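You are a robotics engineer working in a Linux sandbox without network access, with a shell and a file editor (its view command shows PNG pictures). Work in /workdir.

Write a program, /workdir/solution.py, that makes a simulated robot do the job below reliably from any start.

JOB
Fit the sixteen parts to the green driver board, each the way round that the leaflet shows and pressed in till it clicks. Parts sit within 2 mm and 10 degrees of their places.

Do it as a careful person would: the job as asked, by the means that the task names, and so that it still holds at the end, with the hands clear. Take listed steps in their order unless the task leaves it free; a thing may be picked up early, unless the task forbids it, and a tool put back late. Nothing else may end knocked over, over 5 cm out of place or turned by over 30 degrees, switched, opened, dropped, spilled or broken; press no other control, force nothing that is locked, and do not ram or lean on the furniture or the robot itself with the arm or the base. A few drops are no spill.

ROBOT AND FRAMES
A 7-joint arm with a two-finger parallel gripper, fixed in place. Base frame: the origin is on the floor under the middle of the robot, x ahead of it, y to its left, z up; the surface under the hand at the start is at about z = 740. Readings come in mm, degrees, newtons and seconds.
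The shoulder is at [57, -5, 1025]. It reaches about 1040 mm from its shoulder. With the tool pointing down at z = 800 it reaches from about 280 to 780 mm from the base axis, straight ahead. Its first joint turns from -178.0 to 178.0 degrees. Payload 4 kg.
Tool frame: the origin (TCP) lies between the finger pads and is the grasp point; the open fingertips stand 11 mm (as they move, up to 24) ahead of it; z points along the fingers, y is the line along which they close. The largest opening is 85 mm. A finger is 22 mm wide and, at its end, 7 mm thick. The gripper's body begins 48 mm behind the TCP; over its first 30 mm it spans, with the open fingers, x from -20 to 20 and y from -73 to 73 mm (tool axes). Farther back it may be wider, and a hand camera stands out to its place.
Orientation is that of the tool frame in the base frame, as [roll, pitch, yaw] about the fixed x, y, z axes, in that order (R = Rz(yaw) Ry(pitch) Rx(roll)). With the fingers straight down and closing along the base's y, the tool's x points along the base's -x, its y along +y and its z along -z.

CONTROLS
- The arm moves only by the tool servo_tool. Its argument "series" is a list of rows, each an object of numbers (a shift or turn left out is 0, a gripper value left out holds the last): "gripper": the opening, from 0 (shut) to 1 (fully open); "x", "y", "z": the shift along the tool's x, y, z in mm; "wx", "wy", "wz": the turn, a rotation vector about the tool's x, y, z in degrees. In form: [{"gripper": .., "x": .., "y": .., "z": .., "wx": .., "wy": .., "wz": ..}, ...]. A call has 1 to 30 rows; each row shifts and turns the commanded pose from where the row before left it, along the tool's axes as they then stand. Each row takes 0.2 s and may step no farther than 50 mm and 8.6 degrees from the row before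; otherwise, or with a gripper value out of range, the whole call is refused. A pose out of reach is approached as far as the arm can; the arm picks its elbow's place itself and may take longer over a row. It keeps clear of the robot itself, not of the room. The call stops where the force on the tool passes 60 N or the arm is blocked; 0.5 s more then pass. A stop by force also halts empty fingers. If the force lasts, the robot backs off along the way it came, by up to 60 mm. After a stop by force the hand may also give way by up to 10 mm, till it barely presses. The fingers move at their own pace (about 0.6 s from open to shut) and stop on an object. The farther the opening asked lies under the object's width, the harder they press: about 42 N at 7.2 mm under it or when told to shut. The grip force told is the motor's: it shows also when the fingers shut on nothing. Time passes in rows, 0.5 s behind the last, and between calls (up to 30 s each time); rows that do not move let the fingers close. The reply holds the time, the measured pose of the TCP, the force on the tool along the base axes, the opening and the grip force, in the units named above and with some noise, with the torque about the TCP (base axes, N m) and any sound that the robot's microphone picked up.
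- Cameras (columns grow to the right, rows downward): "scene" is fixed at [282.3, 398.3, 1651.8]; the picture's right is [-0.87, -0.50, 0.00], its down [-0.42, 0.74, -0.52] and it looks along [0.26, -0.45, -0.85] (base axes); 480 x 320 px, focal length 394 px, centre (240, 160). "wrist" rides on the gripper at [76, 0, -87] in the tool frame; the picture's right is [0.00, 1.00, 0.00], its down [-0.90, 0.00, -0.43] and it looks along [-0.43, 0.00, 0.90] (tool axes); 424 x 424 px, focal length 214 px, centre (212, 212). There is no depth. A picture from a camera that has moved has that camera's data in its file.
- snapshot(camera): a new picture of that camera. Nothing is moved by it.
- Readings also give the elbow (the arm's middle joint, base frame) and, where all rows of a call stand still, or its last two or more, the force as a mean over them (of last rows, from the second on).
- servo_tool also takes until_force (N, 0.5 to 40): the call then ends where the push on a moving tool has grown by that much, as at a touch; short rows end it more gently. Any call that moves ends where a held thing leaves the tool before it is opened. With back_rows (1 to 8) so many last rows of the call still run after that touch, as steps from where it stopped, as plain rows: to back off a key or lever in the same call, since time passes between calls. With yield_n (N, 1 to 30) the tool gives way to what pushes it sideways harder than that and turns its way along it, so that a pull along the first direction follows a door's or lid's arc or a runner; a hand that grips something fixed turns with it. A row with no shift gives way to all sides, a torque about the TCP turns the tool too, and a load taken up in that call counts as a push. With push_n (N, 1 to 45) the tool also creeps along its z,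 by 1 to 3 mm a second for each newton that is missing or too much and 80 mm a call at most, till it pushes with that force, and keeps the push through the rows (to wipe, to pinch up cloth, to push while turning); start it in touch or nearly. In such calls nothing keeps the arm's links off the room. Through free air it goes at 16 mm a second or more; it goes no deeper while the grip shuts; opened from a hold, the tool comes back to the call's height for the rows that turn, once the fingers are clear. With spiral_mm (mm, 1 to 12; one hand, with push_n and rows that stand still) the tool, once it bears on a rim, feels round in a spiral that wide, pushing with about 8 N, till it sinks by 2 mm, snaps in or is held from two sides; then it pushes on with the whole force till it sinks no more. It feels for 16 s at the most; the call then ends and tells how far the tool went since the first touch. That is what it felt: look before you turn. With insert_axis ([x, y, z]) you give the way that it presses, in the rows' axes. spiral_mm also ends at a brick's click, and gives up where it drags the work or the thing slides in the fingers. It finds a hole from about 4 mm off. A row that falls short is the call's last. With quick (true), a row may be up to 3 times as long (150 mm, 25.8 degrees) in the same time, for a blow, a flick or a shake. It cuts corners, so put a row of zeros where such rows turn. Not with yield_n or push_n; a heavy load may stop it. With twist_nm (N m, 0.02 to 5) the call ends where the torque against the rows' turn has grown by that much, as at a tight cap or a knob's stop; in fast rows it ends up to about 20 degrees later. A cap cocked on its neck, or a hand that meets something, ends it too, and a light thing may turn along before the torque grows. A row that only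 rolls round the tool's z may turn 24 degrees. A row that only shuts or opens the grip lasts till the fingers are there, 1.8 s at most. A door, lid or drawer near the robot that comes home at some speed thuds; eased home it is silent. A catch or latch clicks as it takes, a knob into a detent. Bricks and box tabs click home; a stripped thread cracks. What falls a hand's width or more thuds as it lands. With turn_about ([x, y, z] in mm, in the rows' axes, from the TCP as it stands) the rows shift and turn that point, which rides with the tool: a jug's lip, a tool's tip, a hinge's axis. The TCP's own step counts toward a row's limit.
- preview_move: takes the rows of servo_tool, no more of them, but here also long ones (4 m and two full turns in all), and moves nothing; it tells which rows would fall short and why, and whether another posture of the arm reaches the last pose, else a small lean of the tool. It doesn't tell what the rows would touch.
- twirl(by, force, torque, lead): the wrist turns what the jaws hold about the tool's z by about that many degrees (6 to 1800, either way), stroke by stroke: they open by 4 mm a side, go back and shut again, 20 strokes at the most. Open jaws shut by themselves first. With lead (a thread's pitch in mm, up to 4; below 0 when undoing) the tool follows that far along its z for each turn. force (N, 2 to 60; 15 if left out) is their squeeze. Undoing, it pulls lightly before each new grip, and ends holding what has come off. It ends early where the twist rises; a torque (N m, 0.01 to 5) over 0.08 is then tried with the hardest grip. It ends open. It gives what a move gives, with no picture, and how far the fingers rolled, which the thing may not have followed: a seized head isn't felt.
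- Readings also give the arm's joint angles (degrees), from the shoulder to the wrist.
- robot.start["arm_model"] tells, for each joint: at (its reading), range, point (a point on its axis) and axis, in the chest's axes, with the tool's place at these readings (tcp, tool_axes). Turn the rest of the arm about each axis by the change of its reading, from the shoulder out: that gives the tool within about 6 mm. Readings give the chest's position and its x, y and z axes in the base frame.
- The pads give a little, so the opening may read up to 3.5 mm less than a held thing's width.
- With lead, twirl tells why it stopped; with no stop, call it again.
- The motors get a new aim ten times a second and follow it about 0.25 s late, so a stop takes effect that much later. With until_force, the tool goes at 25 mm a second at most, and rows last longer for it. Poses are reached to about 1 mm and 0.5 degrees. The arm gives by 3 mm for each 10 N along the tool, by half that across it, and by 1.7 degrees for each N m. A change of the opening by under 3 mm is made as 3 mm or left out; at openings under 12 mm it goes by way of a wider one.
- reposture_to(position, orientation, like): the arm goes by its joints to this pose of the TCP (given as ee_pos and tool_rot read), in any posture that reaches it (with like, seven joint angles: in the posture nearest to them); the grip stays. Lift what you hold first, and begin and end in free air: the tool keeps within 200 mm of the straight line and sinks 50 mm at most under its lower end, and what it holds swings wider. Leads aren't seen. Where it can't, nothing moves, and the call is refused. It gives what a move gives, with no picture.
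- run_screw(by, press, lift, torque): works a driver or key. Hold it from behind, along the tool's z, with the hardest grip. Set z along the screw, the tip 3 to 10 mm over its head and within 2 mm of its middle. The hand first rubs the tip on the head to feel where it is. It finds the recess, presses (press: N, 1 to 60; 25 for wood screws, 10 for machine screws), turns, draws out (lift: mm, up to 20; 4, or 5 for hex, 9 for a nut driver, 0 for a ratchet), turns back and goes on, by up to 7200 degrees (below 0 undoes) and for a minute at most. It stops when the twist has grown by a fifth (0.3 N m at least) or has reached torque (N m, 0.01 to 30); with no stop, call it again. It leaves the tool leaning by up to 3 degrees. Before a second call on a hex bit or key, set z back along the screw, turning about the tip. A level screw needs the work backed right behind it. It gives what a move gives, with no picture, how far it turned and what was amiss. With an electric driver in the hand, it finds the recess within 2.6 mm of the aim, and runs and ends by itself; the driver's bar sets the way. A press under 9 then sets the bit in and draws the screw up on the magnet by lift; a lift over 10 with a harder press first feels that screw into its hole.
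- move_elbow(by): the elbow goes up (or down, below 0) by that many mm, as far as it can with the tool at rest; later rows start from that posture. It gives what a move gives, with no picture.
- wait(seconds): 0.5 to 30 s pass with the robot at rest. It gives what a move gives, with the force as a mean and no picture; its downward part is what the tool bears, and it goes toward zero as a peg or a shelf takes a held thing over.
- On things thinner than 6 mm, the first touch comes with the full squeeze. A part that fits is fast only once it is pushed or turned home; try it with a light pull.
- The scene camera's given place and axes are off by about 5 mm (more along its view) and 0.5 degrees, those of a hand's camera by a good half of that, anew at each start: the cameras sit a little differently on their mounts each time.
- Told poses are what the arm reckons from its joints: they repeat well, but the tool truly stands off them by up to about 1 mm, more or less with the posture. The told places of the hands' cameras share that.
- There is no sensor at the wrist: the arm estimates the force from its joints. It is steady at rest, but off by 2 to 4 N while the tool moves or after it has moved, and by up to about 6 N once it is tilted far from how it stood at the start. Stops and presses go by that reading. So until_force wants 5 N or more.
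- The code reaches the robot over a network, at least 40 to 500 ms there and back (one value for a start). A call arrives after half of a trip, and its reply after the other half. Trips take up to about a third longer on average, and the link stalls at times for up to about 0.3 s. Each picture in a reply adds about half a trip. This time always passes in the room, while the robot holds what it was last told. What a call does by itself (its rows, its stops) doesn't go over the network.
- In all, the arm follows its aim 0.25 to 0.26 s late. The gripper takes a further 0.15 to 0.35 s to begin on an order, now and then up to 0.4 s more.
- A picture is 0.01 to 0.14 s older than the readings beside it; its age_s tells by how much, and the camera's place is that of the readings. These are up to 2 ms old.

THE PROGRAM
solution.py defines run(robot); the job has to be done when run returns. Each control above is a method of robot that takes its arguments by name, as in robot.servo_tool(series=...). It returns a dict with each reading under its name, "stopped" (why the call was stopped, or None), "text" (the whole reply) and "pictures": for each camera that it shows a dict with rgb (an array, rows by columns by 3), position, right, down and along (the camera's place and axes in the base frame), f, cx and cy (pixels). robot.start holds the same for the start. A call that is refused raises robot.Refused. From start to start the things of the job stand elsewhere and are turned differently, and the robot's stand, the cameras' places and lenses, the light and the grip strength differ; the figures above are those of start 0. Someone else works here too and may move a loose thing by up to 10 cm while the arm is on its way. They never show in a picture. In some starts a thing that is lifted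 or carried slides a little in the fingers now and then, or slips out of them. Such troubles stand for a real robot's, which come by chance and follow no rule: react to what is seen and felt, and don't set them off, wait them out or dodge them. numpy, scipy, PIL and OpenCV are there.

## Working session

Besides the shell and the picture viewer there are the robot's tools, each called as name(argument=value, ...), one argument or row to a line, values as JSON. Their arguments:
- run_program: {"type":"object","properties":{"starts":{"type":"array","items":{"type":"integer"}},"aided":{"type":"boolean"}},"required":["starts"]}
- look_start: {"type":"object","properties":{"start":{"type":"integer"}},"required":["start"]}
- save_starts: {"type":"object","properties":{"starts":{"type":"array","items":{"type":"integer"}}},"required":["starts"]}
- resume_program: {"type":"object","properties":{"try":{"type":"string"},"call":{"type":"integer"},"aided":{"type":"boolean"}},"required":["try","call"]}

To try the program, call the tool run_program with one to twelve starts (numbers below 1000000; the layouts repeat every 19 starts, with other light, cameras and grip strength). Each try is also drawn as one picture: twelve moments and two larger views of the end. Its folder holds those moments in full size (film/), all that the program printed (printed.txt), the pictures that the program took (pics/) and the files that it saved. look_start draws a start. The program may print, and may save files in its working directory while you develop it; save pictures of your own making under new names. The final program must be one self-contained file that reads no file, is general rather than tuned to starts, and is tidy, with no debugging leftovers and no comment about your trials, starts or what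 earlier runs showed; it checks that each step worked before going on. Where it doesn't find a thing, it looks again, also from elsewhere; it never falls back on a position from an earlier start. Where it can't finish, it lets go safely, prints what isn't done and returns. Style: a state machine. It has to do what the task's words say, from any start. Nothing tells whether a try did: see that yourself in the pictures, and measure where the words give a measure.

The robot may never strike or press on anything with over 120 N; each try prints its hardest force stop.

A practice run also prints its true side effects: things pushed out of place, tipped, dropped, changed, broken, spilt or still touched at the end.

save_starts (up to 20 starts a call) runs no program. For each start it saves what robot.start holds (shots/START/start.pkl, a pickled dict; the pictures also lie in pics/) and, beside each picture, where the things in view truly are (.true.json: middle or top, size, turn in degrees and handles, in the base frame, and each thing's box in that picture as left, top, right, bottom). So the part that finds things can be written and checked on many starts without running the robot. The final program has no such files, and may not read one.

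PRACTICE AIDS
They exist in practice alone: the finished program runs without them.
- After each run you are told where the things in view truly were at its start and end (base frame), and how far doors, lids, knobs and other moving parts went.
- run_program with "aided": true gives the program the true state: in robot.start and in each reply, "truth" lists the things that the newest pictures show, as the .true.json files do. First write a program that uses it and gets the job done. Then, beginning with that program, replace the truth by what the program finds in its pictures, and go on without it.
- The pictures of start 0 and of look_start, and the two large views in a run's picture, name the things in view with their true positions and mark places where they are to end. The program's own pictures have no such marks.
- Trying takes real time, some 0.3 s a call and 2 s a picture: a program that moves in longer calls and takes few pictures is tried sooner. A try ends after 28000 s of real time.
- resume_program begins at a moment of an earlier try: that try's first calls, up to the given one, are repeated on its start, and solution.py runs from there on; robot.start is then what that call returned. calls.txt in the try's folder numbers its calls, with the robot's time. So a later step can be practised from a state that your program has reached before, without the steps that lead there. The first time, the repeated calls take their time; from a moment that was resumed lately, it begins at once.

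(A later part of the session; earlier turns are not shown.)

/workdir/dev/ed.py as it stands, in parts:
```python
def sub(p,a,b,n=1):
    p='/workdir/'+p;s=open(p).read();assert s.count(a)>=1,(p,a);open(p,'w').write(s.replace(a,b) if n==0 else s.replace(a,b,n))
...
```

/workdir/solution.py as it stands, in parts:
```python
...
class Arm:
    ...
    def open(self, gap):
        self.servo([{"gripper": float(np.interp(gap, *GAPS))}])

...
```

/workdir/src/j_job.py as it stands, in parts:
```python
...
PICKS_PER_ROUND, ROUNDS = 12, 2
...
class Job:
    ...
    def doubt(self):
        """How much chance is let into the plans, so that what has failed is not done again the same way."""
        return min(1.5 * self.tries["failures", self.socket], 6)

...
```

```bash
cd /workdir; ls; ls dev bak; wc -l src/*.py
```

```text
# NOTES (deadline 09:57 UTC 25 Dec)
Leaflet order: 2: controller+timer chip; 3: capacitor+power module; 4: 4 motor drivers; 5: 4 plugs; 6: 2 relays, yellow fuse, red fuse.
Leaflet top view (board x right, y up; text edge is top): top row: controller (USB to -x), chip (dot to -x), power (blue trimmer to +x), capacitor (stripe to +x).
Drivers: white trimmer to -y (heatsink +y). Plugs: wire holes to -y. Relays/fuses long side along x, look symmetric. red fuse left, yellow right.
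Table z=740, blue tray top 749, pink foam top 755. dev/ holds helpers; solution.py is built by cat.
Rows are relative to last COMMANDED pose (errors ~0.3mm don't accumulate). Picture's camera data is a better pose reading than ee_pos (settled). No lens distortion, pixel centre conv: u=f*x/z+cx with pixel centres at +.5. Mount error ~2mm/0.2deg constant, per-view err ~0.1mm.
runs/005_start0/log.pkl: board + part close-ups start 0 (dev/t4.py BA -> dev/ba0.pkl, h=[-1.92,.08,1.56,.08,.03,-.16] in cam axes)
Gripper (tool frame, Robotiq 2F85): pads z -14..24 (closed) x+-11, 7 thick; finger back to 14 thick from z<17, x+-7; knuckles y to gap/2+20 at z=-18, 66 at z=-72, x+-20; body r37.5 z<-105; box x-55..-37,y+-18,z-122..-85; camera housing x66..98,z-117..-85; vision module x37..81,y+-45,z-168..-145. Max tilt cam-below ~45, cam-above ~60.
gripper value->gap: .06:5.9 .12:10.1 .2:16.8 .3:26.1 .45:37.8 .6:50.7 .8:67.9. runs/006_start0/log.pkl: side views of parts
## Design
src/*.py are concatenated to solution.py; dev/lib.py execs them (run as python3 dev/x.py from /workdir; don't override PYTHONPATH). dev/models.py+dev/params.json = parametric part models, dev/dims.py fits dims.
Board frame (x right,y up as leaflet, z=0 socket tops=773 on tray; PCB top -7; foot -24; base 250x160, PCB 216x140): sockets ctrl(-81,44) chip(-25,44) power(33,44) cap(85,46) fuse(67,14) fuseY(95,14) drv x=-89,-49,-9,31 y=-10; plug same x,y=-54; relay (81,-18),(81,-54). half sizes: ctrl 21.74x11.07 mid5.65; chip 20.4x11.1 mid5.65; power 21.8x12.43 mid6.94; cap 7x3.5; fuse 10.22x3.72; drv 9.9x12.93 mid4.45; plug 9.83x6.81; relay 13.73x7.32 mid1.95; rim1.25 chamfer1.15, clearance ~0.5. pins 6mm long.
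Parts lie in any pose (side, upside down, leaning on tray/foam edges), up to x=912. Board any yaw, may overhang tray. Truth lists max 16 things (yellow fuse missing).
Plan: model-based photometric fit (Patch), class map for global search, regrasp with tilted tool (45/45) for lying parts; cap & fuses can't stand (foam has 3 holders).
IK posture() in src/g_arm.py matches robot to 2deg; reposture_to(like=) works (20deg/s, settles). Servo line lags ~2-3mm at reply when arm is stretched. Keep prints SHORT in runs (tool output echoes them); write logs to files. ~3 min real per 75 pictures.
Tray 700x300 with 2 pink pads fixed; glare can whiten parts. Dataset runs (dev/e5.py, load(dir) in dev/lib.py): runs/007_*, 008_*, 009_*.
027 ran WITHOUT trace (pure src). A full run takes ~75 min real (4 parallel), ~2300 s sim. Relay/fuse print is on both sides (symmetric, verified).
028: 6 parallel = 47 min (simulator-limited, cpu ~100s each). 4/6; fails: start 3 plug false-fitted 4mm high, start 12 chip + red fuse
029: sound 'pop' = a clicked part came out again (seen on bear(3) with tipping board). Friction drag works for plug on table, NOT on tray/foam. Lying fuse squirts out if pad overlap is shallow -> feel for the ground.
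030 (injected drops, dev/h_drop.py): friction drag works on the PCB. Weak: spotting drivers/plugs lying on the PCB. dev/brief.sh RUN = compact log.
031: on-board evidence (PCB clusters) + seek retry; aided full batch
031: 8/8 (start 4 looped in staging -> thorough regrip check + guard). Board weighs ~12.5 N. Capacitor needs roll within 7 deg -> roll probes.
032: 8/8 reviewed OK. Next: tidy, final build, unaided batches (dev/last.py out.png RUN.. = last wrist views)
033: tidied src (docstring, report state); traced aided batch
033: 8/8 aided (47,53,55,59,42,62,44,71)
034: FINAL build unaided starts 100-107 (fuse: never release unclicked, askew rule). Plan: cover 100-118
034: 7/8; start 104 = controller pins-up, staging loop (never flipped). dev/u1.py (camera track of untraced run), dev/u2.py (pics), dev/u3.py (offline replan)
035: TOPPLING stand for pins-up controller; dev/h_stand.py = directed test of untried stands (dev/u6.py counts stands tried)
035: toppling 6/6, all stands recoverable. start 103: capacitor slid in fingers (depth 14), released, then lost -> investigate
036: capacitor never released unclicked/force cap/laid down; dev/h_drop2.py natural drops + roll error
036: 8/8 with ~50 injected drops
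bak
dev
dump.py
pics
runs
shots
solution.py
src
start0
bak:
027
028
031
032
033
034
036

dev:
b1.py
b2.py
b3.py
b4.py
b5.py
b6.py
b7.py
b8.py
b9.py
ba0.pkl
base.py
brief.sh
build.sh
c1.py
cal.pkl
cal2.pkl
dims.py
e1.py
e2.py
e3.py
e4.py
e5.py
ed.py
fit0.py
fit1.py
fit2.py
g1.py
g2.py
g3.py
ground.pkl
h_drag.py
h_drop.py
h_drop2.py
h_stand.py
ins.py
inst.pkl
last.py
lf.py
lib.py
models.py
mon.sh
p1.py
p10.py
p2.pkl
p2.py
p3.py
p4.pkl
p4.py
p5.py
p6.py
p7.py
p8.py
p9.py
params.json
poses0.pkl
prof1.py
q1.py
q10.py
q11.pkl
q11.py
q12.py
q2.pkl
q2.py
q3.py
q4.py
q5.py
q6.py
q7.py
q8.py
q9.py
r1.py
r2.py
r3.py
r4.py
r5.py
r6.py
r7.py
s1.py
s2.py
s3.py
s4.py
s5.py
s6.py
s7.py
s8.py
seg.sh
short.sh
solution_collect.py
t1.py
t2.py
t3.py
t4.py
t5.py
t6.py
t7.py
t8.py
t9.py
trace.py
traymean.npy
u1.py
u2.py
u3.pkl
u3.py
u4.py
u5.py
u6.py
u7.py
u8.py
u9.py
unused.py
v1.pkl
v1.py
v2.py
x1.py
x2.py
x3.py
x_base.py
x_fd.py
x_pos.py
x_scan.py
x_wig.py
xa.py
   105 src/a_head.py
   129 src/b_shape.py
    97 src/c_things.py
   202 src/d_fit.py
   191 src/e_board.py
   123 src/f_ground.py
   404 src/g_parts.py
   312 src/h_arm.py
   283 src/i_grasp.py
   620 src/j_job.py
  2466 total
```

```bash
cd /workdir; cat src/j_job.py | sed -n 1,420p
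```

```text
# --------------------------------------------------------------------------- the job

SURVEY = [(550, 0, (-330, -60, 210, 480)), (650, 15, (360, 100, -160, -380)), (770, 25, (-260, -30, 200, 430))]
SURVEY_SHIFTS = [(0, 0, 1000), (-45, 70, 965), (-70, -60, 980), (-130, 20, 955)]
BOARD_STEPS = (None, None, 2.2, 1.5, 1, 0.7, 0.7)
HOVER, PROBES = 4.5, [0, 1, -1, 0]
WIPE = np.array([(2.8, 0), (-2.8, 0), (0, 0), (0, 1.8), (0, -1.8), (0, 0)])
PICKS_PER_ROUND, ROUNDS = 12, 2
CLEAR = BOARD_TOP + 200


class Job:
    """A state machine: each state is a method that does one step, checks it and gives the next state."""

    def __init__(self, robot):
        self.arm = Arm(robot)
        self.board = self.ground = None
        self.loose, self.fitted, self.mirages = [], {}, []
        self.tries, self.surveys, self.round = collections.Counter(), 0, 1
        # The socket being filled, the part for it and the search for that part.
        self.socket = self.part = self.last_place = None
        self.searches, self.unsure = 0, False
        # The tool's pose when it gripped, the part's pose in the tool then and now, and the plan for it.
        self.taken = self.gripped = self.hold = self.plan = self.twin = self.place = None
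        self.width = 0
        # The board as it shows around the socket, its pose under the push, and the tries at this socket.
        self.local = self.tipped = None
        self.borne = self.misses = self.presses = 0

    # ---- what is known

    def bodies(self, without=None):
        """The shapes and poses of the sockets and of all parts but one."""
        return ([(s.shape, self.board @ s.mouth) for s in SOCKETS]
                + [(SHAPES[s.kind], self.board @ pose) for s, pose in self.fitted.items()]
                + [(p.shape, p.pose) for p in self.loose if p is not without])

    def obstacles(self, without=None):
        if self.ground is None:
            return Obstacles(Relief(np.full(Relief.SIZE, BOARD_TOP + 30, "f4")))
        return Obstacles(self.ground.relief.with_bodies([(BOARD_SHAPE, self.board)] + self.bodies(without)))

    def bedding(self):
        """The relief that loose parts rest on."""
        return self.ground.relief.with_bodies([(BOARD_SHAPE, self.board)] + self.bodies()[:len(SOCKETS) + len(self.fitted)])

    def evidences(self, views, without=None):
        bodies = self.bodies(without)
        return [Evidence(view, self.ground, self.board, bodies) for view in views]

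    def missing(self):
        return collections.Counter(s.kind for s in SOCKETS if s not in self.fitted) - collections.Counter(p.kind for p in self.loose)

    def is_over_board(self, place, margin=0):
        return (np.abs((self.board.inv() @ place)[:2]) < BOARD_SHAPE.hi[:2] + margin).all()

    def replace(self, old, new=None):
        self.loose = [p for p in self.loose if p is not old] + ([new] if new else [])
        if old is self.part:
            self.part = new

    def spot_missing(self, views):
        """Adds the parts that these views show and that are not known yet."""
        def is_new(part):
            return not any(map(part.overlaps, self.loose)) and not any(
                kind == part.kind and np.linalg.norm(place - part.middle) < 12 for kind, place in self.mirages)

        while self.missing() and (found := spot_parts(self.evidences(views), self.missing(), self.ground, self.bedding(), is_new)):
            self.loose += found

    def study(self, part, views):
        """Sightings, the best first, of a loose part from the views that show its place."""
        evidences = showing(self.evidences(views, part), part.middle, 6)
        return locate(part.kind, evidences, part.pose, self.bedding(), self.bodies(part)) if evidences else []

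    def spots(self, obstacles):
        return free_spots(self.ground, obstacles, self.arm.aim.t, [place for _, place in self.mirages])

    def refind_board(self, views):
        """Fits the board, which may have been pushed or have tipped, to new views. Tells whether it is there."""
        others = [(p.shape, p.pose) for p in self.loose]
        board, _, misfit = fit_board(views, self.board, BOARD_STEPS, self.fitted, others)
        if misfit < BOARD_MISFIT:
            self.board = board
        return misfit < BOARD_MISFIT

    def track_board(self, views, others=()):
        """Finds the board as it shows around the socket in new views. Tells whether it is still in its place."""
        others = [(p.shape, p.pose) for p in self.loose] + list(others)
        self.local, misfits = adjust_board(views, self.board, self.socket, self.fitted, others)
        moved = np.linalg.norm(self.local @ self.socket.mouth.t - self.board @ self.socket.mouth.t)
        return moved < 3.5 and (len(misfits) < 3 or np.median(misfits) < BOARD_MISFIT)

    def track_held(self, view, jarred=False):
        """Follows the part in the fingers. Tells whether it is there."""
        if self.arm.is_empty:
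            return False
        self.hold = in_hand(self.socket.kind, view, self.gripped, self.bodies(), jarred)
        return True

    def is_askew(self):
        """Whether the opening tells that the part is not held across the planned faces."""
        return not -3.2 < self.arm.gap - self.width < 2.2

    def sits_badly(self):
        """Whether a fuse, which has little hold between the pads, has slid in them or is jammed from corner to corner."""
        shape = SHAPES[self.socket.kind]
        moved = np.linalg.norm(self.hold @ shape.middle - self.gripped @ shape.middle)
        return moved > 2 + self.doubt() / 3 or self.arm.gap > 2 * shape.hi[0] + 0.9 + self.doubt() / 15

    def offset(self, pose, board):
        """A part's pose in the frame of the socket's mouth."""
        return (board @ Pose(self.twin, self.socket.mouth.t)).inv() @ pose

    # ---- looking

    def look_at(self, place, earlier=(), distance=110):
        """A view of a place from a new side, as a list; empty if the camera cannot get there."""
        obstacles = self.obstacles()
        pose = viewpoint(place, obstacles, self.arm.aim, earlier, distance)
        return [self.arm.look()] if pose and self.arm.travel(pose, obstacles, gap=OPEN) else []

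    def look_around(self, places, distance):
        views = []
        for place in places:
            views += self.look_at(place, views, distance)
        return views

    def look_over_board(self, count):
        return self.look_around([self.board @ (x, 0, 0) for x in np.linspace(-50, 50, count)], 160)

    def look_over_table(self):
        """Views of the whole table, from other places than the last time."""
        views, obstacles = [], self.obstacles()
        shift = np.array(SURVEY_SHIFTS[self.surveys % len(SURVEY_SHIFTS)])
        self.surveys += 1
        for x, lean, ys in SURVEY:
            for y in ys:
                axes = pointing_down(0, leaning(lean, 0))
                if self.arm.travel(Pose(axes, shift + (x, min(y, 480 - shift[1]), 0) - axes @ CAMERA_IN_TOOL.t), obstacles, gap=OPEN):
                    views.append(self.arm.look())
        return views

    # ---- states: finding things

    def survey(self):
        """Finds the tray, the leaflet, the board and the parts, and calibrates the camera's mount on the board."""
        views = self.look_over_table()
        board, tray = spot_board(views), find_tray(views)
        leaflet = tray and find_leaflet(views, tray)
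        if tray and not leaflet and self.tries["survey"] > 1:
            leaflet = tray @ BEHIND_TRAY
        if board and leaflet:
            self.board, self.ground = board, Ground(views, tray, leaflet)
            if near := self.look_over_board(5):
                board = fit_board(near, board, (None,), self.fitted)[0]
                self.board, self.arm.mount, misfit = fit_board(near + views, board, BOARD_STEPS, self.fitted, calibrate=True)
                if misfit < BOARD_MISFIT:
                    self.ground, self.loose = Ground(views, find_tray(views) or tray, leaflet), []
                    self.spot_missing(views + near)
                    return self.choose
        self.tries["survey"] += 1
        return self.survey if self.tries["survey"] < 5 else self.leave

    def choose(self):
        """Takes up the next empty socket in the leaflet's order, and a part for it."""
        waiting = [s for s in SOCKETS if s not in self.fitted and self.tries[s] < PICKS_PER_ROUND * self.round]
        if not waiting:
            return self.review
        if waiting[0] is not self.socket:
            self.socket, self.searches = waiting[0], 0
        parts = [p for p in self.loose if p.kind == self.socket.kind]
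        if not parts:
            return self.seek
        self.part = min(parts, key=lambda p: (not self.is_over_board(p.middle),
                                              np.linalg.norm(p.middle - self.arm.aim.t) + 300 * self.doubt() * RANDOM.random()))
        return self.inspect

    def doubt(self):
        """How much chance is let into the plans, so that what has failed is not done again the same way."""
        return min(1.5 * self.tries["failures", self.socket], 6)

    def failed(self, state):
        self.tries["failures", self.socket] += 1
        return state

    def seek(self):
        """Looks for a part that is not where it was: first around its last place, then all over the table."""
        self.searches += 1
        if self.last_place is not None:
            places = [self.last_place + turn(bearing * Z) @ X * 45 for bearing in (0, 120, 240)]
            views = self.look_around(places, 190) + (self.look_over_board(3) if self.is_over_board(self.last_place, 50) else [])
            self.last_place = None
        elif self.searches < 8:
            views = self.look_over_table() + self.look_over_board(4)
            if not self.refind_board(views):
                return self.survey
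            self.loose = [p for p in self.loose if (near := showing(self.evidences(views, p), p.middle, 3))
                          and Sighting(p.kind, p.pose, None, 0.17, near, None).support > 0]
        else:
            self.tries[self.socket] = PICKS_PER_ROUND * self.round
            return self.choose
        self.spot_missing(views)
        return self.seek if self.searches == 1 and self.missing()[self.socket.kind] else self.choose

    def inspect(self):
        """Looks at the part from several sides until it is sure how it lies, and at its neighbours with it."""
        if self.tries[self.socket] >= PICKS_PER_ROUND * self.round:
            return self.choose
        views, sightings = self.look_at(self.part.middle), None
        for count in range(2, 7):
            views += self.look_at(self.part.middle, views)
            found = self.study(self.part, views)
            if not found or not found[0].is_real():
                if found and found[0].support > 0 and count < 4:
                    continue
                return self.dismiss(views)
            self.replace(self.part, found[0])
            if sightings is None:
                self.study_neighbours(views)
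            sightings = found
            fits = self.part.misfit < (0.45 if self.part.kind in MODULE_TOPS else 0.27)
            if count > 2 and fits and lead(sightings) > 0.145 - 0.015 * count:
                break
        self.unsure = lead(sightings) < 0.07 and self.part.kind != "capacitor" and self.tries["unsure", self.socket] < 2
        self.tries["unsure", self.socket] += self.unsure
        self.mirages = [m for m in self.mirages if m[0] != self.part.kind]
        return self.pick

    def study_neighbours(self, views):
        self.spot_missing(views)
        for other in [p for p in self.loose if p is not self.part and np.linalg.norm(p.middle - self.part.middle) < 65]:
            if (seen := self.study(other, views)) and not seen[0].overlaps(self.part):
                self.replace(other, seen[0] if seen[0].is_real() else None)

    def dismiss(self, views):
        """Notes that the part is not where it seemed to be."""
        self.mirages.append((self.part.kind, self.part.middle))
        self.last_place = self.part.middle
        self.replace(self.part)
        self.spot_missing(views)
        self.tries[self.socket] += 0.5
        return self.choose

    # ---- states: handling a part

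    def pick(self):
        """Chooses a grasp, checks the part's place from just above it, and takes it."""
        self.tries[self.socket] += 1
        arm, part, obstacles = self.arm, self.part, self.obstacles(self.part)
        sunk = np.clip(self.bedding().clearance(part.pose @ part.shape.tips), -2, 2)
        part.pose = part.pose.shifted(-sunk * Z)
        self.plan = Plan(self.socket, self.board, obstacles)
        choice, rough = self.plan.first_grasp(part.pose, obstacles, self.doubt()), False
        if choice is None or self.tries["failures", self.socket] % 4 == 3:
            choice, rough = rough_grasp(part, obstacles, self.doubt()), True
            if choice is None or self.tries["failures", self.socket] % 4 == 2:
                return self.drag
            self.failed(None)
        _, grasp, self.width, slack = choice
        tool = part.pose @ grasp
        fingers = tool @ hand_points(self.width, slack)[0]
        gap, away = obstacles.fine.clearance(fingers), unit(Z - tool.R[2, 1] * tool.R[:, 1])
        height = max((part.pose @ part.shape.tips)[:, 2].max() - fingers[:, 2].min() + 6, 14)
        if not arm.travel(tool.shifted(height * away), self.obstacles(), gap=self.width + 2 * slack):
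            return self.failed(self.inspect)

        view, expected = arm.look(), part.pose.shifted(sunk * Z)
        prior = (expected, information(Pose(t=part.middle), expected.t, (0.5, 0.5, 0.35), (0.8, 0.8, 1)))
        fit = refine(part.kind, [view], expected, self.bodies(part), prior=prior, wary=True)
        seen = Sighting(part.kind, *fit, self.evidences([view], part), None)
        if seen.support < 0.15 * part.support and not seen.is_real() or np.linalg.norm(seen.middle - part.middle) > 4:
            return self.failed(self.inspect)

        tool = seen.pose @ grasp
        arm.reach(tool.shifted(height * away), rest=0)
        reached = arm.reach(tool.shifted(3 * away), rest=0)
        feels_ground = gap < (3 if part.kind in FUSES else 1)
        if reached and not arm.reach(tool.shifted(-(gap + 2.5) * feels_ground * away), 0.7):
            arm.shift(0.3 * away)
        if reached:
            tool = arm.measured()
            arm.grip(self.width)
        gripped = reached and not arm.is_empty
        if not gripped:
            arm.open(self.width + 2 * slack)
        arm.shift(8 * away, 4, rest=0)
        arm.shift(24 * Z, rest=2)
        if not gripped:
            return self.failed(self.inspect)
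        self.replace(part)
        self.last_place, self.taken = part.middle, tool
        hold = tool.inv() @ seen.pose
        hold = Pose(swing(hold.R @ grasp.R[:, 1], Y) @ hold.R, hold @ part.shape.middle) @ Pose(t=-part.shape.middle)
        self.hold = self.gripped = hold.shifted(-(hold @ grasp.t)[1] * Y)
        return self.put_aside if rough or self.is_askew() else self.weigh

    def drag(self):
        """Slides a part that cannot be gripped to a better place, with a fingertip on its top."""
        arm, part = self.arm, self.part
        if choice := dragging(part, self.board, self.ground, self.obstacles(part), self.doubt()):
            _, tool, gap, shift = choice
            if arm.travel(tool.shifted(40 * Z), self.obstacles(), gap=gap):
                arm.reach(tool.shifted(4 * Z), 5, rest=0)
                arm.push(-Z, 5, 10)
                arm.follow([arm.aim.shifted(shift)], 3, push_n=5, insert_axis=(arm.aim.R.T @ -Z).tolist())
                arm.withdraw(45 * Z)
                part.pose, part.middle = part.pose.shifted(shift * 0.7), part.middle + shift * 0.7
        return self.failed(self.inspect)

    def weigh(self):
        """Sees how the part sits in the fingers, and decides whether it can go in like that."""
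        if not self.track_held(self.arm.look()):
            return self.lost
        if self.socket.kind in FUSES and self.sits_badly():
            return self.failed(self.put_aside)
        obstacles = self.obstacles()
        costs = self.plan.entries(self.hold, self.width, obstacles, twins(self.socket.kind))
        cost, self.twin = costs.min(), twins(self.socket.kind)[costs.argmin()]
        if cost >= REGRASP or self.unsure:
            other, self.place = self.plan.staging(self.hold, self.width, self.spots(obstacles), obstacles, self.doubt())
            if other < cost + 50 * self.unsure:
                self.tries["stagings", self.socket] += 1
                return self.stage if self.tries["stagings", self.socket] < 4 else self.failed(self.stage)
        self.misses = 0
        return self.carry if np.isfinite(cost) else self.failed(self.put_aside)

    def load(self):
        return self.hold @ lattice(SHAPES[self.socket.kind].solids, 5)

    def stage(self):
        """Sets the part down on another side, or turned, for a better grasp."""
        arm = self.arm
        if not arm.travel((self.place @ self.hold.inv()).shifted(14 * Z), self.obstacles(), self.load()):
            return self.failed(self.put_aside)
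        view = arm.look()
        if not self.track_held(view):
            return self.lost
        return self.set_down(self.place @ self.hold.inv(), view)

    def put_aside(self):
        """Sets the part down on free ground as it hangs. The capacitor, which would topple and roll, is laid down as it was taken."""
        arm, obstacles = self.arm, self.obstacles()
        if not arm.is_empty:
            tool = self.taken if self.socket.kind == "capacitor" and self.tries["stuck"] % 2 == 0 else arm.aim
            tool = setting_down(tool, self.load(), self.spots(obstacles), self.width, obstacles)
            if arm.travel(tool.shifted(16 * Z), obstacles, self.load()):
                return self.set_down(tool, arm.look())
            self.tries["stuck"] += 1
            if not arm.is_empty:
                return self.put_aside if self.tries["stuck"] < 12 else self.leave
        return self.lost

    def set_down(self, tool, view):
        """Lowers the part until it touches the ground near this tool pose, and lets go of it."""
        arm, kind = self.arm, self.socket.kind
        if arm.reach(tool.shifted(4 * Z), rest=0):
            arm.reach(tool.shifted(-4 * Z), 0.7)
        if arm.is_empty:
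            return self.lost
        pose = arm.measured() @ self.hold
        arm.open(max(self.width, arm.gap) + 2 * WIDE)
        arm.withdraw(35 * unit(Z - tool.R[2, 1] * tool.R[:, 1]))
        self.part = Sighting(kind, pose, None, 0.17, self.evidences([view]), None)
        self.loose.append(self.part)
        self.hold = None
        return self.inspect

    def lost(self):
        """The part has left the fingers: it is looked for below them."""
        print(f"The {self.socket.kind} has left the fingers.")
        self.hold, self.last_place, self.searches = None, np.array([*(self.arm.aim @ (0, 0, 20))[:2], FOAM]), 0
        self.mirages = []
        self.arm.shift(max(BOARD_TOP + 85 - self.arm.aim.t[2], 0) * Z)
        return self.seek

    # ---- states: fitting a part

    def over_socket(self, height, probe=0):
        """The tool pose that holds the part this high over its socket. A probe moves it in the way in which its hold is least sure."""
        place = self.local @ Pose(self.twin, self.socket.mouth.t + height * Z)
        if self.socket.kind == "capacitor":
            return place @ Pose(turn(math.copysign(12, turn_of(self.gripped.R.T @ self.hold.R)[2]) * probe * Z)) @ self.hold.inv()
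        tool = place @ self.hold.inv()
        return tool.shifted(1.8 * probe * np.cross(place.R[:, 2], tool.R[:, 1]))

    def socket_axes(self):
        """The directions along and across the socket."""
        return self.local.R.T[np.argsort(-self.socket.shape.hi[:2])]

    def observe(self):
        """Follows the held part and the board in a new view. Gives the state to go to if one of them is gone."""
        view = self.arm.look()
        if not self.track_held(view, self.misses > 0):
            return self.lost
        if self.is_askew():
            self.arm.shift(25 * Z)
            return self.failed(self.put_aside)
        if not self.track_board([view], [(SHAPES[self.socket.kind], view.tool @ self.hold)]):
            self.arm.shift(25 * Z)
            return self.failed(self.resurvey)
        return None

    def resurvey(self):
        """Frees the hand and finds the board anew."""
        if self.hold:
            self.put_aside()
        return self.choose if self.refind_board(self.look_over_board(4)) else self.survey

    def carry(self):
        """Brings the part over its socket."""
        self.local = self.board
        if not self.arm.travel(self.over_socket(30), self.obstacles(), self.load()):
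            return self.lost if self.arm.is_empty else self.failed(self.put_aside)
        return self.observe() or self.align

    def align(self):
        """Steers the pins over the socket's mouth by what the camera sees of both."""
```

```bash
cd /workdir; sed -n 420,640p src/j_job.py; cat dev/build.sh
```

```text
        """Steers the pins over the socket's mouth by what the camera sees of both."""
        arm, probe = self.arm, PROBES[self.misses]
        for _ in range(4):
            if not np.isfinite(self.plan.entries(self.hold, self.width, self.obstacles(), [self.twin])[0]):
                arm.shift(25 * Z)
                return self.failed(self.put_aside)
            arm.reach(self.over_socket(HOVER, probe), 5, rest=2)
            if trouble := self.observe():
                return trouble
            goal = self.over_socket(HOVER, probe)
            if np.linalg.norm(goal.t - arm.measured().t) < 2 and goal.angle_to(arm.measured()) < 2:
                break
        if arm.measured().t[2] > goal.t[2] + 3:
            return self.failed(self.unblock)
        arm.trim(goal, self.hold.t)
        return self.insert

    def unblock(self):
        """Something is in the way at the socket: frees the hand and goes to see what it is."""
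        self.arm.withdraw(25 * Z)
        self.put_aside()
        self.arm.clicked, self.presses = False, 0
        return self.verify if not self.hold and self.look_at(self.board @ self.socket.mouth.t) else self.recover

    def bear(self, force, rest, wipe=()):
        """Pushes towards the socket with this force. It makes up for the arm's give, and goes along where the board tips."""
        arm, mouth = self.arm, self.socket.mouth.t
        board = pressed(self.local, mouth, force, self.ground.relief)
        down = -board.R[:, 2]
        sinking = (board @ mouth - self.tipped @ mouth) @ down
        goal = (board @ self.tipped.inv() @ arm.aim).shifted((self.borne - force) * arm.give() - sinking * down)
        arm.push(down, force, rest, [goal, *(goal.shifted(step @ self.socket_axes()) for step in wipe)])
        self.tipped, self.borne = board, force

    def pins(self):
        """Where the held part's pins are in the frame of the socket's mouth, by the deeper of the two reckonings of the hold."""
        now, first = (self.offset(self.arm.measured() @ hold, self.tipped).t for hold in (self.hold, self.gripped))
        return np.array([*now[:2], min(now[2], first[2])])

    def insert(self):
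        """Wipes the pins into the socket's mouth under a light push, then pushes harder until they click, stick or slip aside."""
        arm, kind, slipped = self.arm, self.socket.kind, False
        most = max(0.8 * arm.reply["grasp_force"], 17) + 1.5 * self.doubt() if kind == "capacitor" else math.inf
        arm.shift((1.5 - HOVER) * self.local.R[:, 2], 1.5, rest=0)
        if arm.is_empty:
            return self.lost
        self.tipped, self.borne, arm.clicked = self.local, 0, False
        self.bear(5, 8)
        if self.pins()[2] > -3.5 and not arm.is_empty:
            self.bear(11, 3, WIPE * (0.7 if kind in FUSES else 1))
        entered = self.pins()
        for force, least_depth in ((17, -math.inf), (24, -math.inf), (31, 2.5)):
            if not (arm.clicked or slipped or arm.is_empty) and -self.pins()[2] > least_depth and force <= most:
                self.bear(force, 10)
                slipped = np.linalg.norm((self.pins() - entered)[:2]) > 2 or kind == "capacitor" and -self.pins()[2] > 4.5
        stands_alone = -self.pins()[2] > 3.5 - 0.25 * self.misses and not slipped and kind not in ("capacitor", *FUSES)
        if not arm.is_empty:
            self.bear(7, 8)
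        if arm.clicked and self.pins()[2] < 3.5 or stands_alone and not arm.is_empty:
            return self.release
        if arm.is_empty:
            return self.lost
        self.misses += 1
        arm.withdraw(14 * Z)
        return self.observe() or self.align if self.misses < len(PROBES) and not slipped else self.failed(self.put_aside)

    def release(self):
        """Lets go of the part in its socket."""
        arm = self.arm
        arm.open(arm.gap + 3.5)
        arm.withdraw(self.local.R[:, 2] * (SHAPES[self.socket.kind].hi[2] + 12))
        self.hold, self.presses = None, 0
        return self.verify

    def verify(self):
        """Checks the board's place. A part that has clicked is fitted; any other is looked at: it stands proud or has fallen over."""
        arm, socket, kind = self.arm, self.socket, self.socket.kind
        arm.open(45)
        views = [arm.look()]
        clicked, arm.clicked = arm.clicked, False
        pose = Pose(self.twin, socket.home.t if clicked else socket.mouth.t - 3 * Z)
        if clicked:
            self.fitted[socket] = pose
        if self.track_board(views, [(SHAPES[kind], self.board @ pose)] * (not clicked)):
            self.board = slid(self.board, self.local, socket.mouth.t)
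        elif not self.refind_board(self.look_over_board(4)):
            return self.survey
        if clicked:
            return self.choose
        pose = self.board @ pose
        prior = (pose, information(pose, pose.t, (0.7, 0.7, 2), (6, 6, 2)))
        self.part = Sighting(kind, *refine(kind, views, pose, self.bodies(), prior=prior), self.evidences(views), None)
        if self.part.misfit > 0.4 or not self.stands_in_socket(self.part) or self.presses > 1:
            for _ in range(2):
                views += self.look_at(self.part.middle, views)
            if (found := self.study(self.part, views)) and found[0].is_real():
                self.part = found[0]
                if not self.stands_in_socket(self.part):
                    self.presses = math.inf
                elif self.presses and self.offset(self.part.pose, self.board).t[2] < socket.home.t[2] + 0.7:
                    return self.settle
        if self.presses < 3:
            return self.press
        self.loose.append(self.part)
        return self.failed(self.inspect)

    def stands_in_socket(self, part):
        offset = min((self.offset(part.pose @ Pose(twin), self.board) for twin in twins(part.kind)), key=Pose().angle_to)
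        return np.linalg.norm(offset.t[:2]) < 2.2 and offset.t[2] < 0.5 and offset.angle_to(Pose()) < 11

    def press(self):
        """Feels with the shut fingertips how high the part stands and, if it is in its socket, presses it home."""
        arm, socket, up = self.arm, self.socket, self.board.R[:, 2]
        top = socket.home.t + self.twin @ MODULE_TOPS.get(socket.kind, (0, 0, SHAPES[socket.kind].hi[2]))
        cost, tool = poking(self.board @ top, self.obstacles(), arm.aim.R)
        self.presses += 1
        self.loose.append(self.part)
        ready = np.isfinite(cost) and arm.travel(tool.shifted(14 * up), self.obstacles(), gap=0, margin=6)
        self.loose.pop()
        if not ready:
            return self.verify

        def height():
            return (self.tipped.inv() @ (arm.measured() @ (tool.inv() @ (self.board @ top))) - top)[2]

        self.local, self.tipped, self.borne, home = self.board, self.board, 0, False
        arm.reach(tool.shifted(1 * up), 3)
        self.bear(6, 8)
        if -2.5 < height() < 5.5:
            for force in (22, 28 + 4 * self.presses):
                if not arm.clicked:
                    self.bear(force, 12)
            home = self.presses > 1 and height() < 0.8
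        else:
            self.presses = math.inf
        self.bear(3, 6)
        arm.withdraw(40 * up)
        return self.settle if home else self.verify

    def settle(self):
        """The part is as deep as it goes, so there is no click to wait for."""
        if not self.tries["reviewed", self.socket]:
            print(f"The {self.socket.kind} is as deep as it goes, but no click was heard.")
        self.fitted[self.socket] = Pose(self.twin, self.socket.home.t)
        return self.choose

    # ---- states: ending

    def review(self):
        """Looks the board over, feels for parts that do not show or may have popped out, and goes back to empty sockets."""
        views = self.look_over_board(4)
        if views and self.refind_board(views):
            for socket in self.fitted:
                shaken = any(np.linalg.norm(place - self.board @ socket.mouth.t) < 55 for place in self.arm.pops)
                if not self.tries["reviewed", socket] and (shaken or looks_empty(views, self.board, socket, self.fitted)):
                    self.tries["reviewed", socket] += 1
                    pose = self.fitted.pop(socket)
                    self.socket, self.twin, self.presses = socket, pose.R, 1
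                    self.part = Sighting(socket.kind, self.board @ pose, None, 0.17, self.evidences(views[:1]), None)
                    return self.press
        self.round += 1
        return self.choose if len(self.fitted) < len(SOCKETS) and self.round <= ROUNDS else self.leave

    def recover(self):
        """After a call that was refused or a step that could not be worked out: takes the hand up and frees it."""
        self.tries["broken off"] += 1
        self.arm.withdraw(30 * Z)
        if self.tries["broken off"] > 8:
            return self.leave
        if self.hold:
            return self.put_aside
        return self.choose if self.ground else self.survey

    def leave(self):
        """Lowers what is still held until it touches, lets go and takes the open hand up, clear of everything."""
        arm = self.arm
        if self.hold and not arm.is_empty:
            arm.shift(min(TABLE - arm.aim.t[2], 0) * Z, 4, until_force=TOUCH)
            arm.open(arm.gap + 2 * WIDE)
        arm.shift(max(CLEAR - arm.aim.t[2], 0) * Z)
        arm.open(OPEN)
        if self.board:
            arm.travel(Pose(pointing_down(yaw_and_lean(arm.aim.R)[0]), (*self.board.t[:2], CLEAR)), self.obstacles())
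        return self.report

    def report(self):
        """Tells what is not done."""
        left = [s.kind for s in SOCKETS if s not in self.fitted]
        print("Not fitted: " + ", ".join(left) + "." if left else "All sixteen parts are fitted.")


def run(robot):
    """Runs the job's states until there is no next one."""
    job = Job(robot)
    state = job.survey
    while state:
        try:
            state = state()
        except (robot.Refused, ArithmeticError, LookupError, ValueError) as trouble:
            print(f"The step {state.__name__} was broken off: {trouble}")
            state = {job.recover: job.leave, job.leave: job.report}.get(state, job.recover)
#!/bin/bash
# usage: build.sh [final | extra python lines]
cd /workdir
if [ "$1" = final ]; then cat src/*.py > solution.py; else cat src/*.py dev/trace.py > solution.py; printf '%s\n' "$@" >> solution.py; fi
python3 -c "import ast;ast.parse(open('solution.py').read())" && wc -l solution.py
```

```bash
cd /workdir; cat > /tmp/e.py <<'EOF'
exec(open('dev/ed.py').read())
sub('src/j_job.py', 'max(0.8 * arm.reply["grasp_force"], 17) + 1.5 * self.doubt() if', 'max(0.8 * arm.reply["grasp_force"], 17) + 8 * (self.doubt() > 5) if')
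sub('src/j_job.py', 'PICKS_PER_ROUND, ROUNDS = 12, 2', 'PICKS_PER_ROUND, ROUNDS = 12, 3')
EOF
python3 /tmp/e.py; python3 dev/unused.py; dev/build.sh final; awk 'length>135' solution.py | wc -l; grep -n "open(\|pickle\|import " solution.py | grep -v "arm.open\|self.open\|def open"; mkdir -p bak/037; cp -r src solution.py bak/037/; sed -n 1,105p src/a_head.py
```

```text
unused def run
no docstring: ['__init__', '__init__', '__init__', 'dullness', 'with_bodies', '__init__', '__init__', '__init__', '__init__', '__init__', '__init__']
2466 solution.py
0
13:import collections
14:import contextlib
15:import functools
16:import itertools
17:import math
18:import re
20:import cv2
21:import numpy as np
22:from scipy import ndimage, optimize, spatial
23:from scipy.spatial.transform import Rotation
843:    def is_open(self, points):
940:        region = np.where(ground.is_open(view.on_level(pixels, TABLE + 5)) & (view.rays(pixels)[..., 2] < 0), ON_TABLE, IN_ROOM)
1814:        if obstacles.exact.clearance(path).min() > -2 and ground.is_open(place + ring * 1.5).all():
"""Fits the sixteen parts to the driver board, in the leaflet's order and each the way round that it shows.

Everything is found with the wrist camera, by fitting shape models to its pictures. The job is a state machine (class Job):

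    survey -> choose -> inspect -> pick -> weigh -> carry -> align -> insert -> release -> verify -> choose ...
    ... choose -> review -> leave -> report

seek looks for a part that is not where it was, stage and drag bring a part into a pose in which it can be gripped,
press pushes home a part that has not clicked yet, and put_aside, lost, unblock, resurvey and recover deal with trouble.
Lengths are in mm, angles in degrees and forces in newtons.
"""

import collections
import contextlib
import functools
import itertools
import math
import re

import cv2
import numpy as np
from scipy import ndimage, optimize, spatial
from scipy.spatial.transform import Rotation

cv2.setNumThreads(1)


# --------------------------------------------------------------------------- geometry

X, Y, Z = np.eye(3)


def turn(vector):
    """Rotation matrix of a rotation vector in degrees."""
    return cv2.Rodrigues(np.radians(np.asarray(vector, float)))[0]


def turn_of(matrix):
    """Rotation vector, in degrees, of a rotation matrix."""
    return Rotation.from_matrix(matrix).as_rotvec(degrees=True)


def unit(vector):
    return vector / np.linalg.norm(vector)


def angle_between(a, b):
    return math.degrees(math.acos(np.clip(unit(a) @ unit(b), -1, 1)))


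def swing(a, b):
    """The shortest rotation that takes direction a to direction b."""
    axis = np.cross(a, b)
    if np.linalg.norm(axis) < 1e-6:
        axis = np.cross(a, X if abs(unit(a)[0]) < 0.9 else Y)
    return turn(unit(axis) * angle_between(a, b))


def skew(v):
    return np.array([[0, -v[2], v[1]], [v[2], 0, -v[0]], [-v[1], v[0], 0]])


class Pose:
    """A rigid frame: axes as the columns of R, origin t in mm."""

    def __init__(self, R=None, t=(0, 0, 0)):
        self.R = np.eye(3) if R is None else np.asarray(R, float)
        self.t = np.asarray(t, float)

    def __matmul__(self, other):
        if isinstance(other, Pose):
            return Pose(self.R @ other.R, self.R @ other.t + self.t)
        return np.asarray(other, float) @ self.R.T + self.t

    def inv(self):
        return Pose(self.R.T, -self.R.T @ self.t)

    def shifted(self, shift):
        return Pose(self.R, self.t + shift)

    def nudged(self, twist):
        """Shifted by twist[:3] and turned about its own origin by twist[3:] (radians, outer axes)."""
        return Pose(turn(np.degrees(twist[3:])) @ self.R, self.t + twist[:3])

    def angle_to(self, other):
        return math.degrees(math.acos(np.clip((np.sum(self.R * other.R) - 1) / 2, -1, 1)))


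def stacked(poses):
    """The axes and the origins of poses, as two arrays."""
    return np.array([pose.R for pose in poses]), np.array([pose.t for pose in poses])


def mesh(ticks):
    """All points of the grid with these ticks along x, y and z."""
    return np.stack(np.meshgrid(*ticks), -1).reshape(-1, 3)


CORNERS = np.array(list(itertools.product((0, 1), repeat=3)), bool)


def corners(lo, hi):
    return np.where(CORNERS, np.asarray(hi, float)[..., None, :], np.asarray(lo, float)[..., None, :])
```

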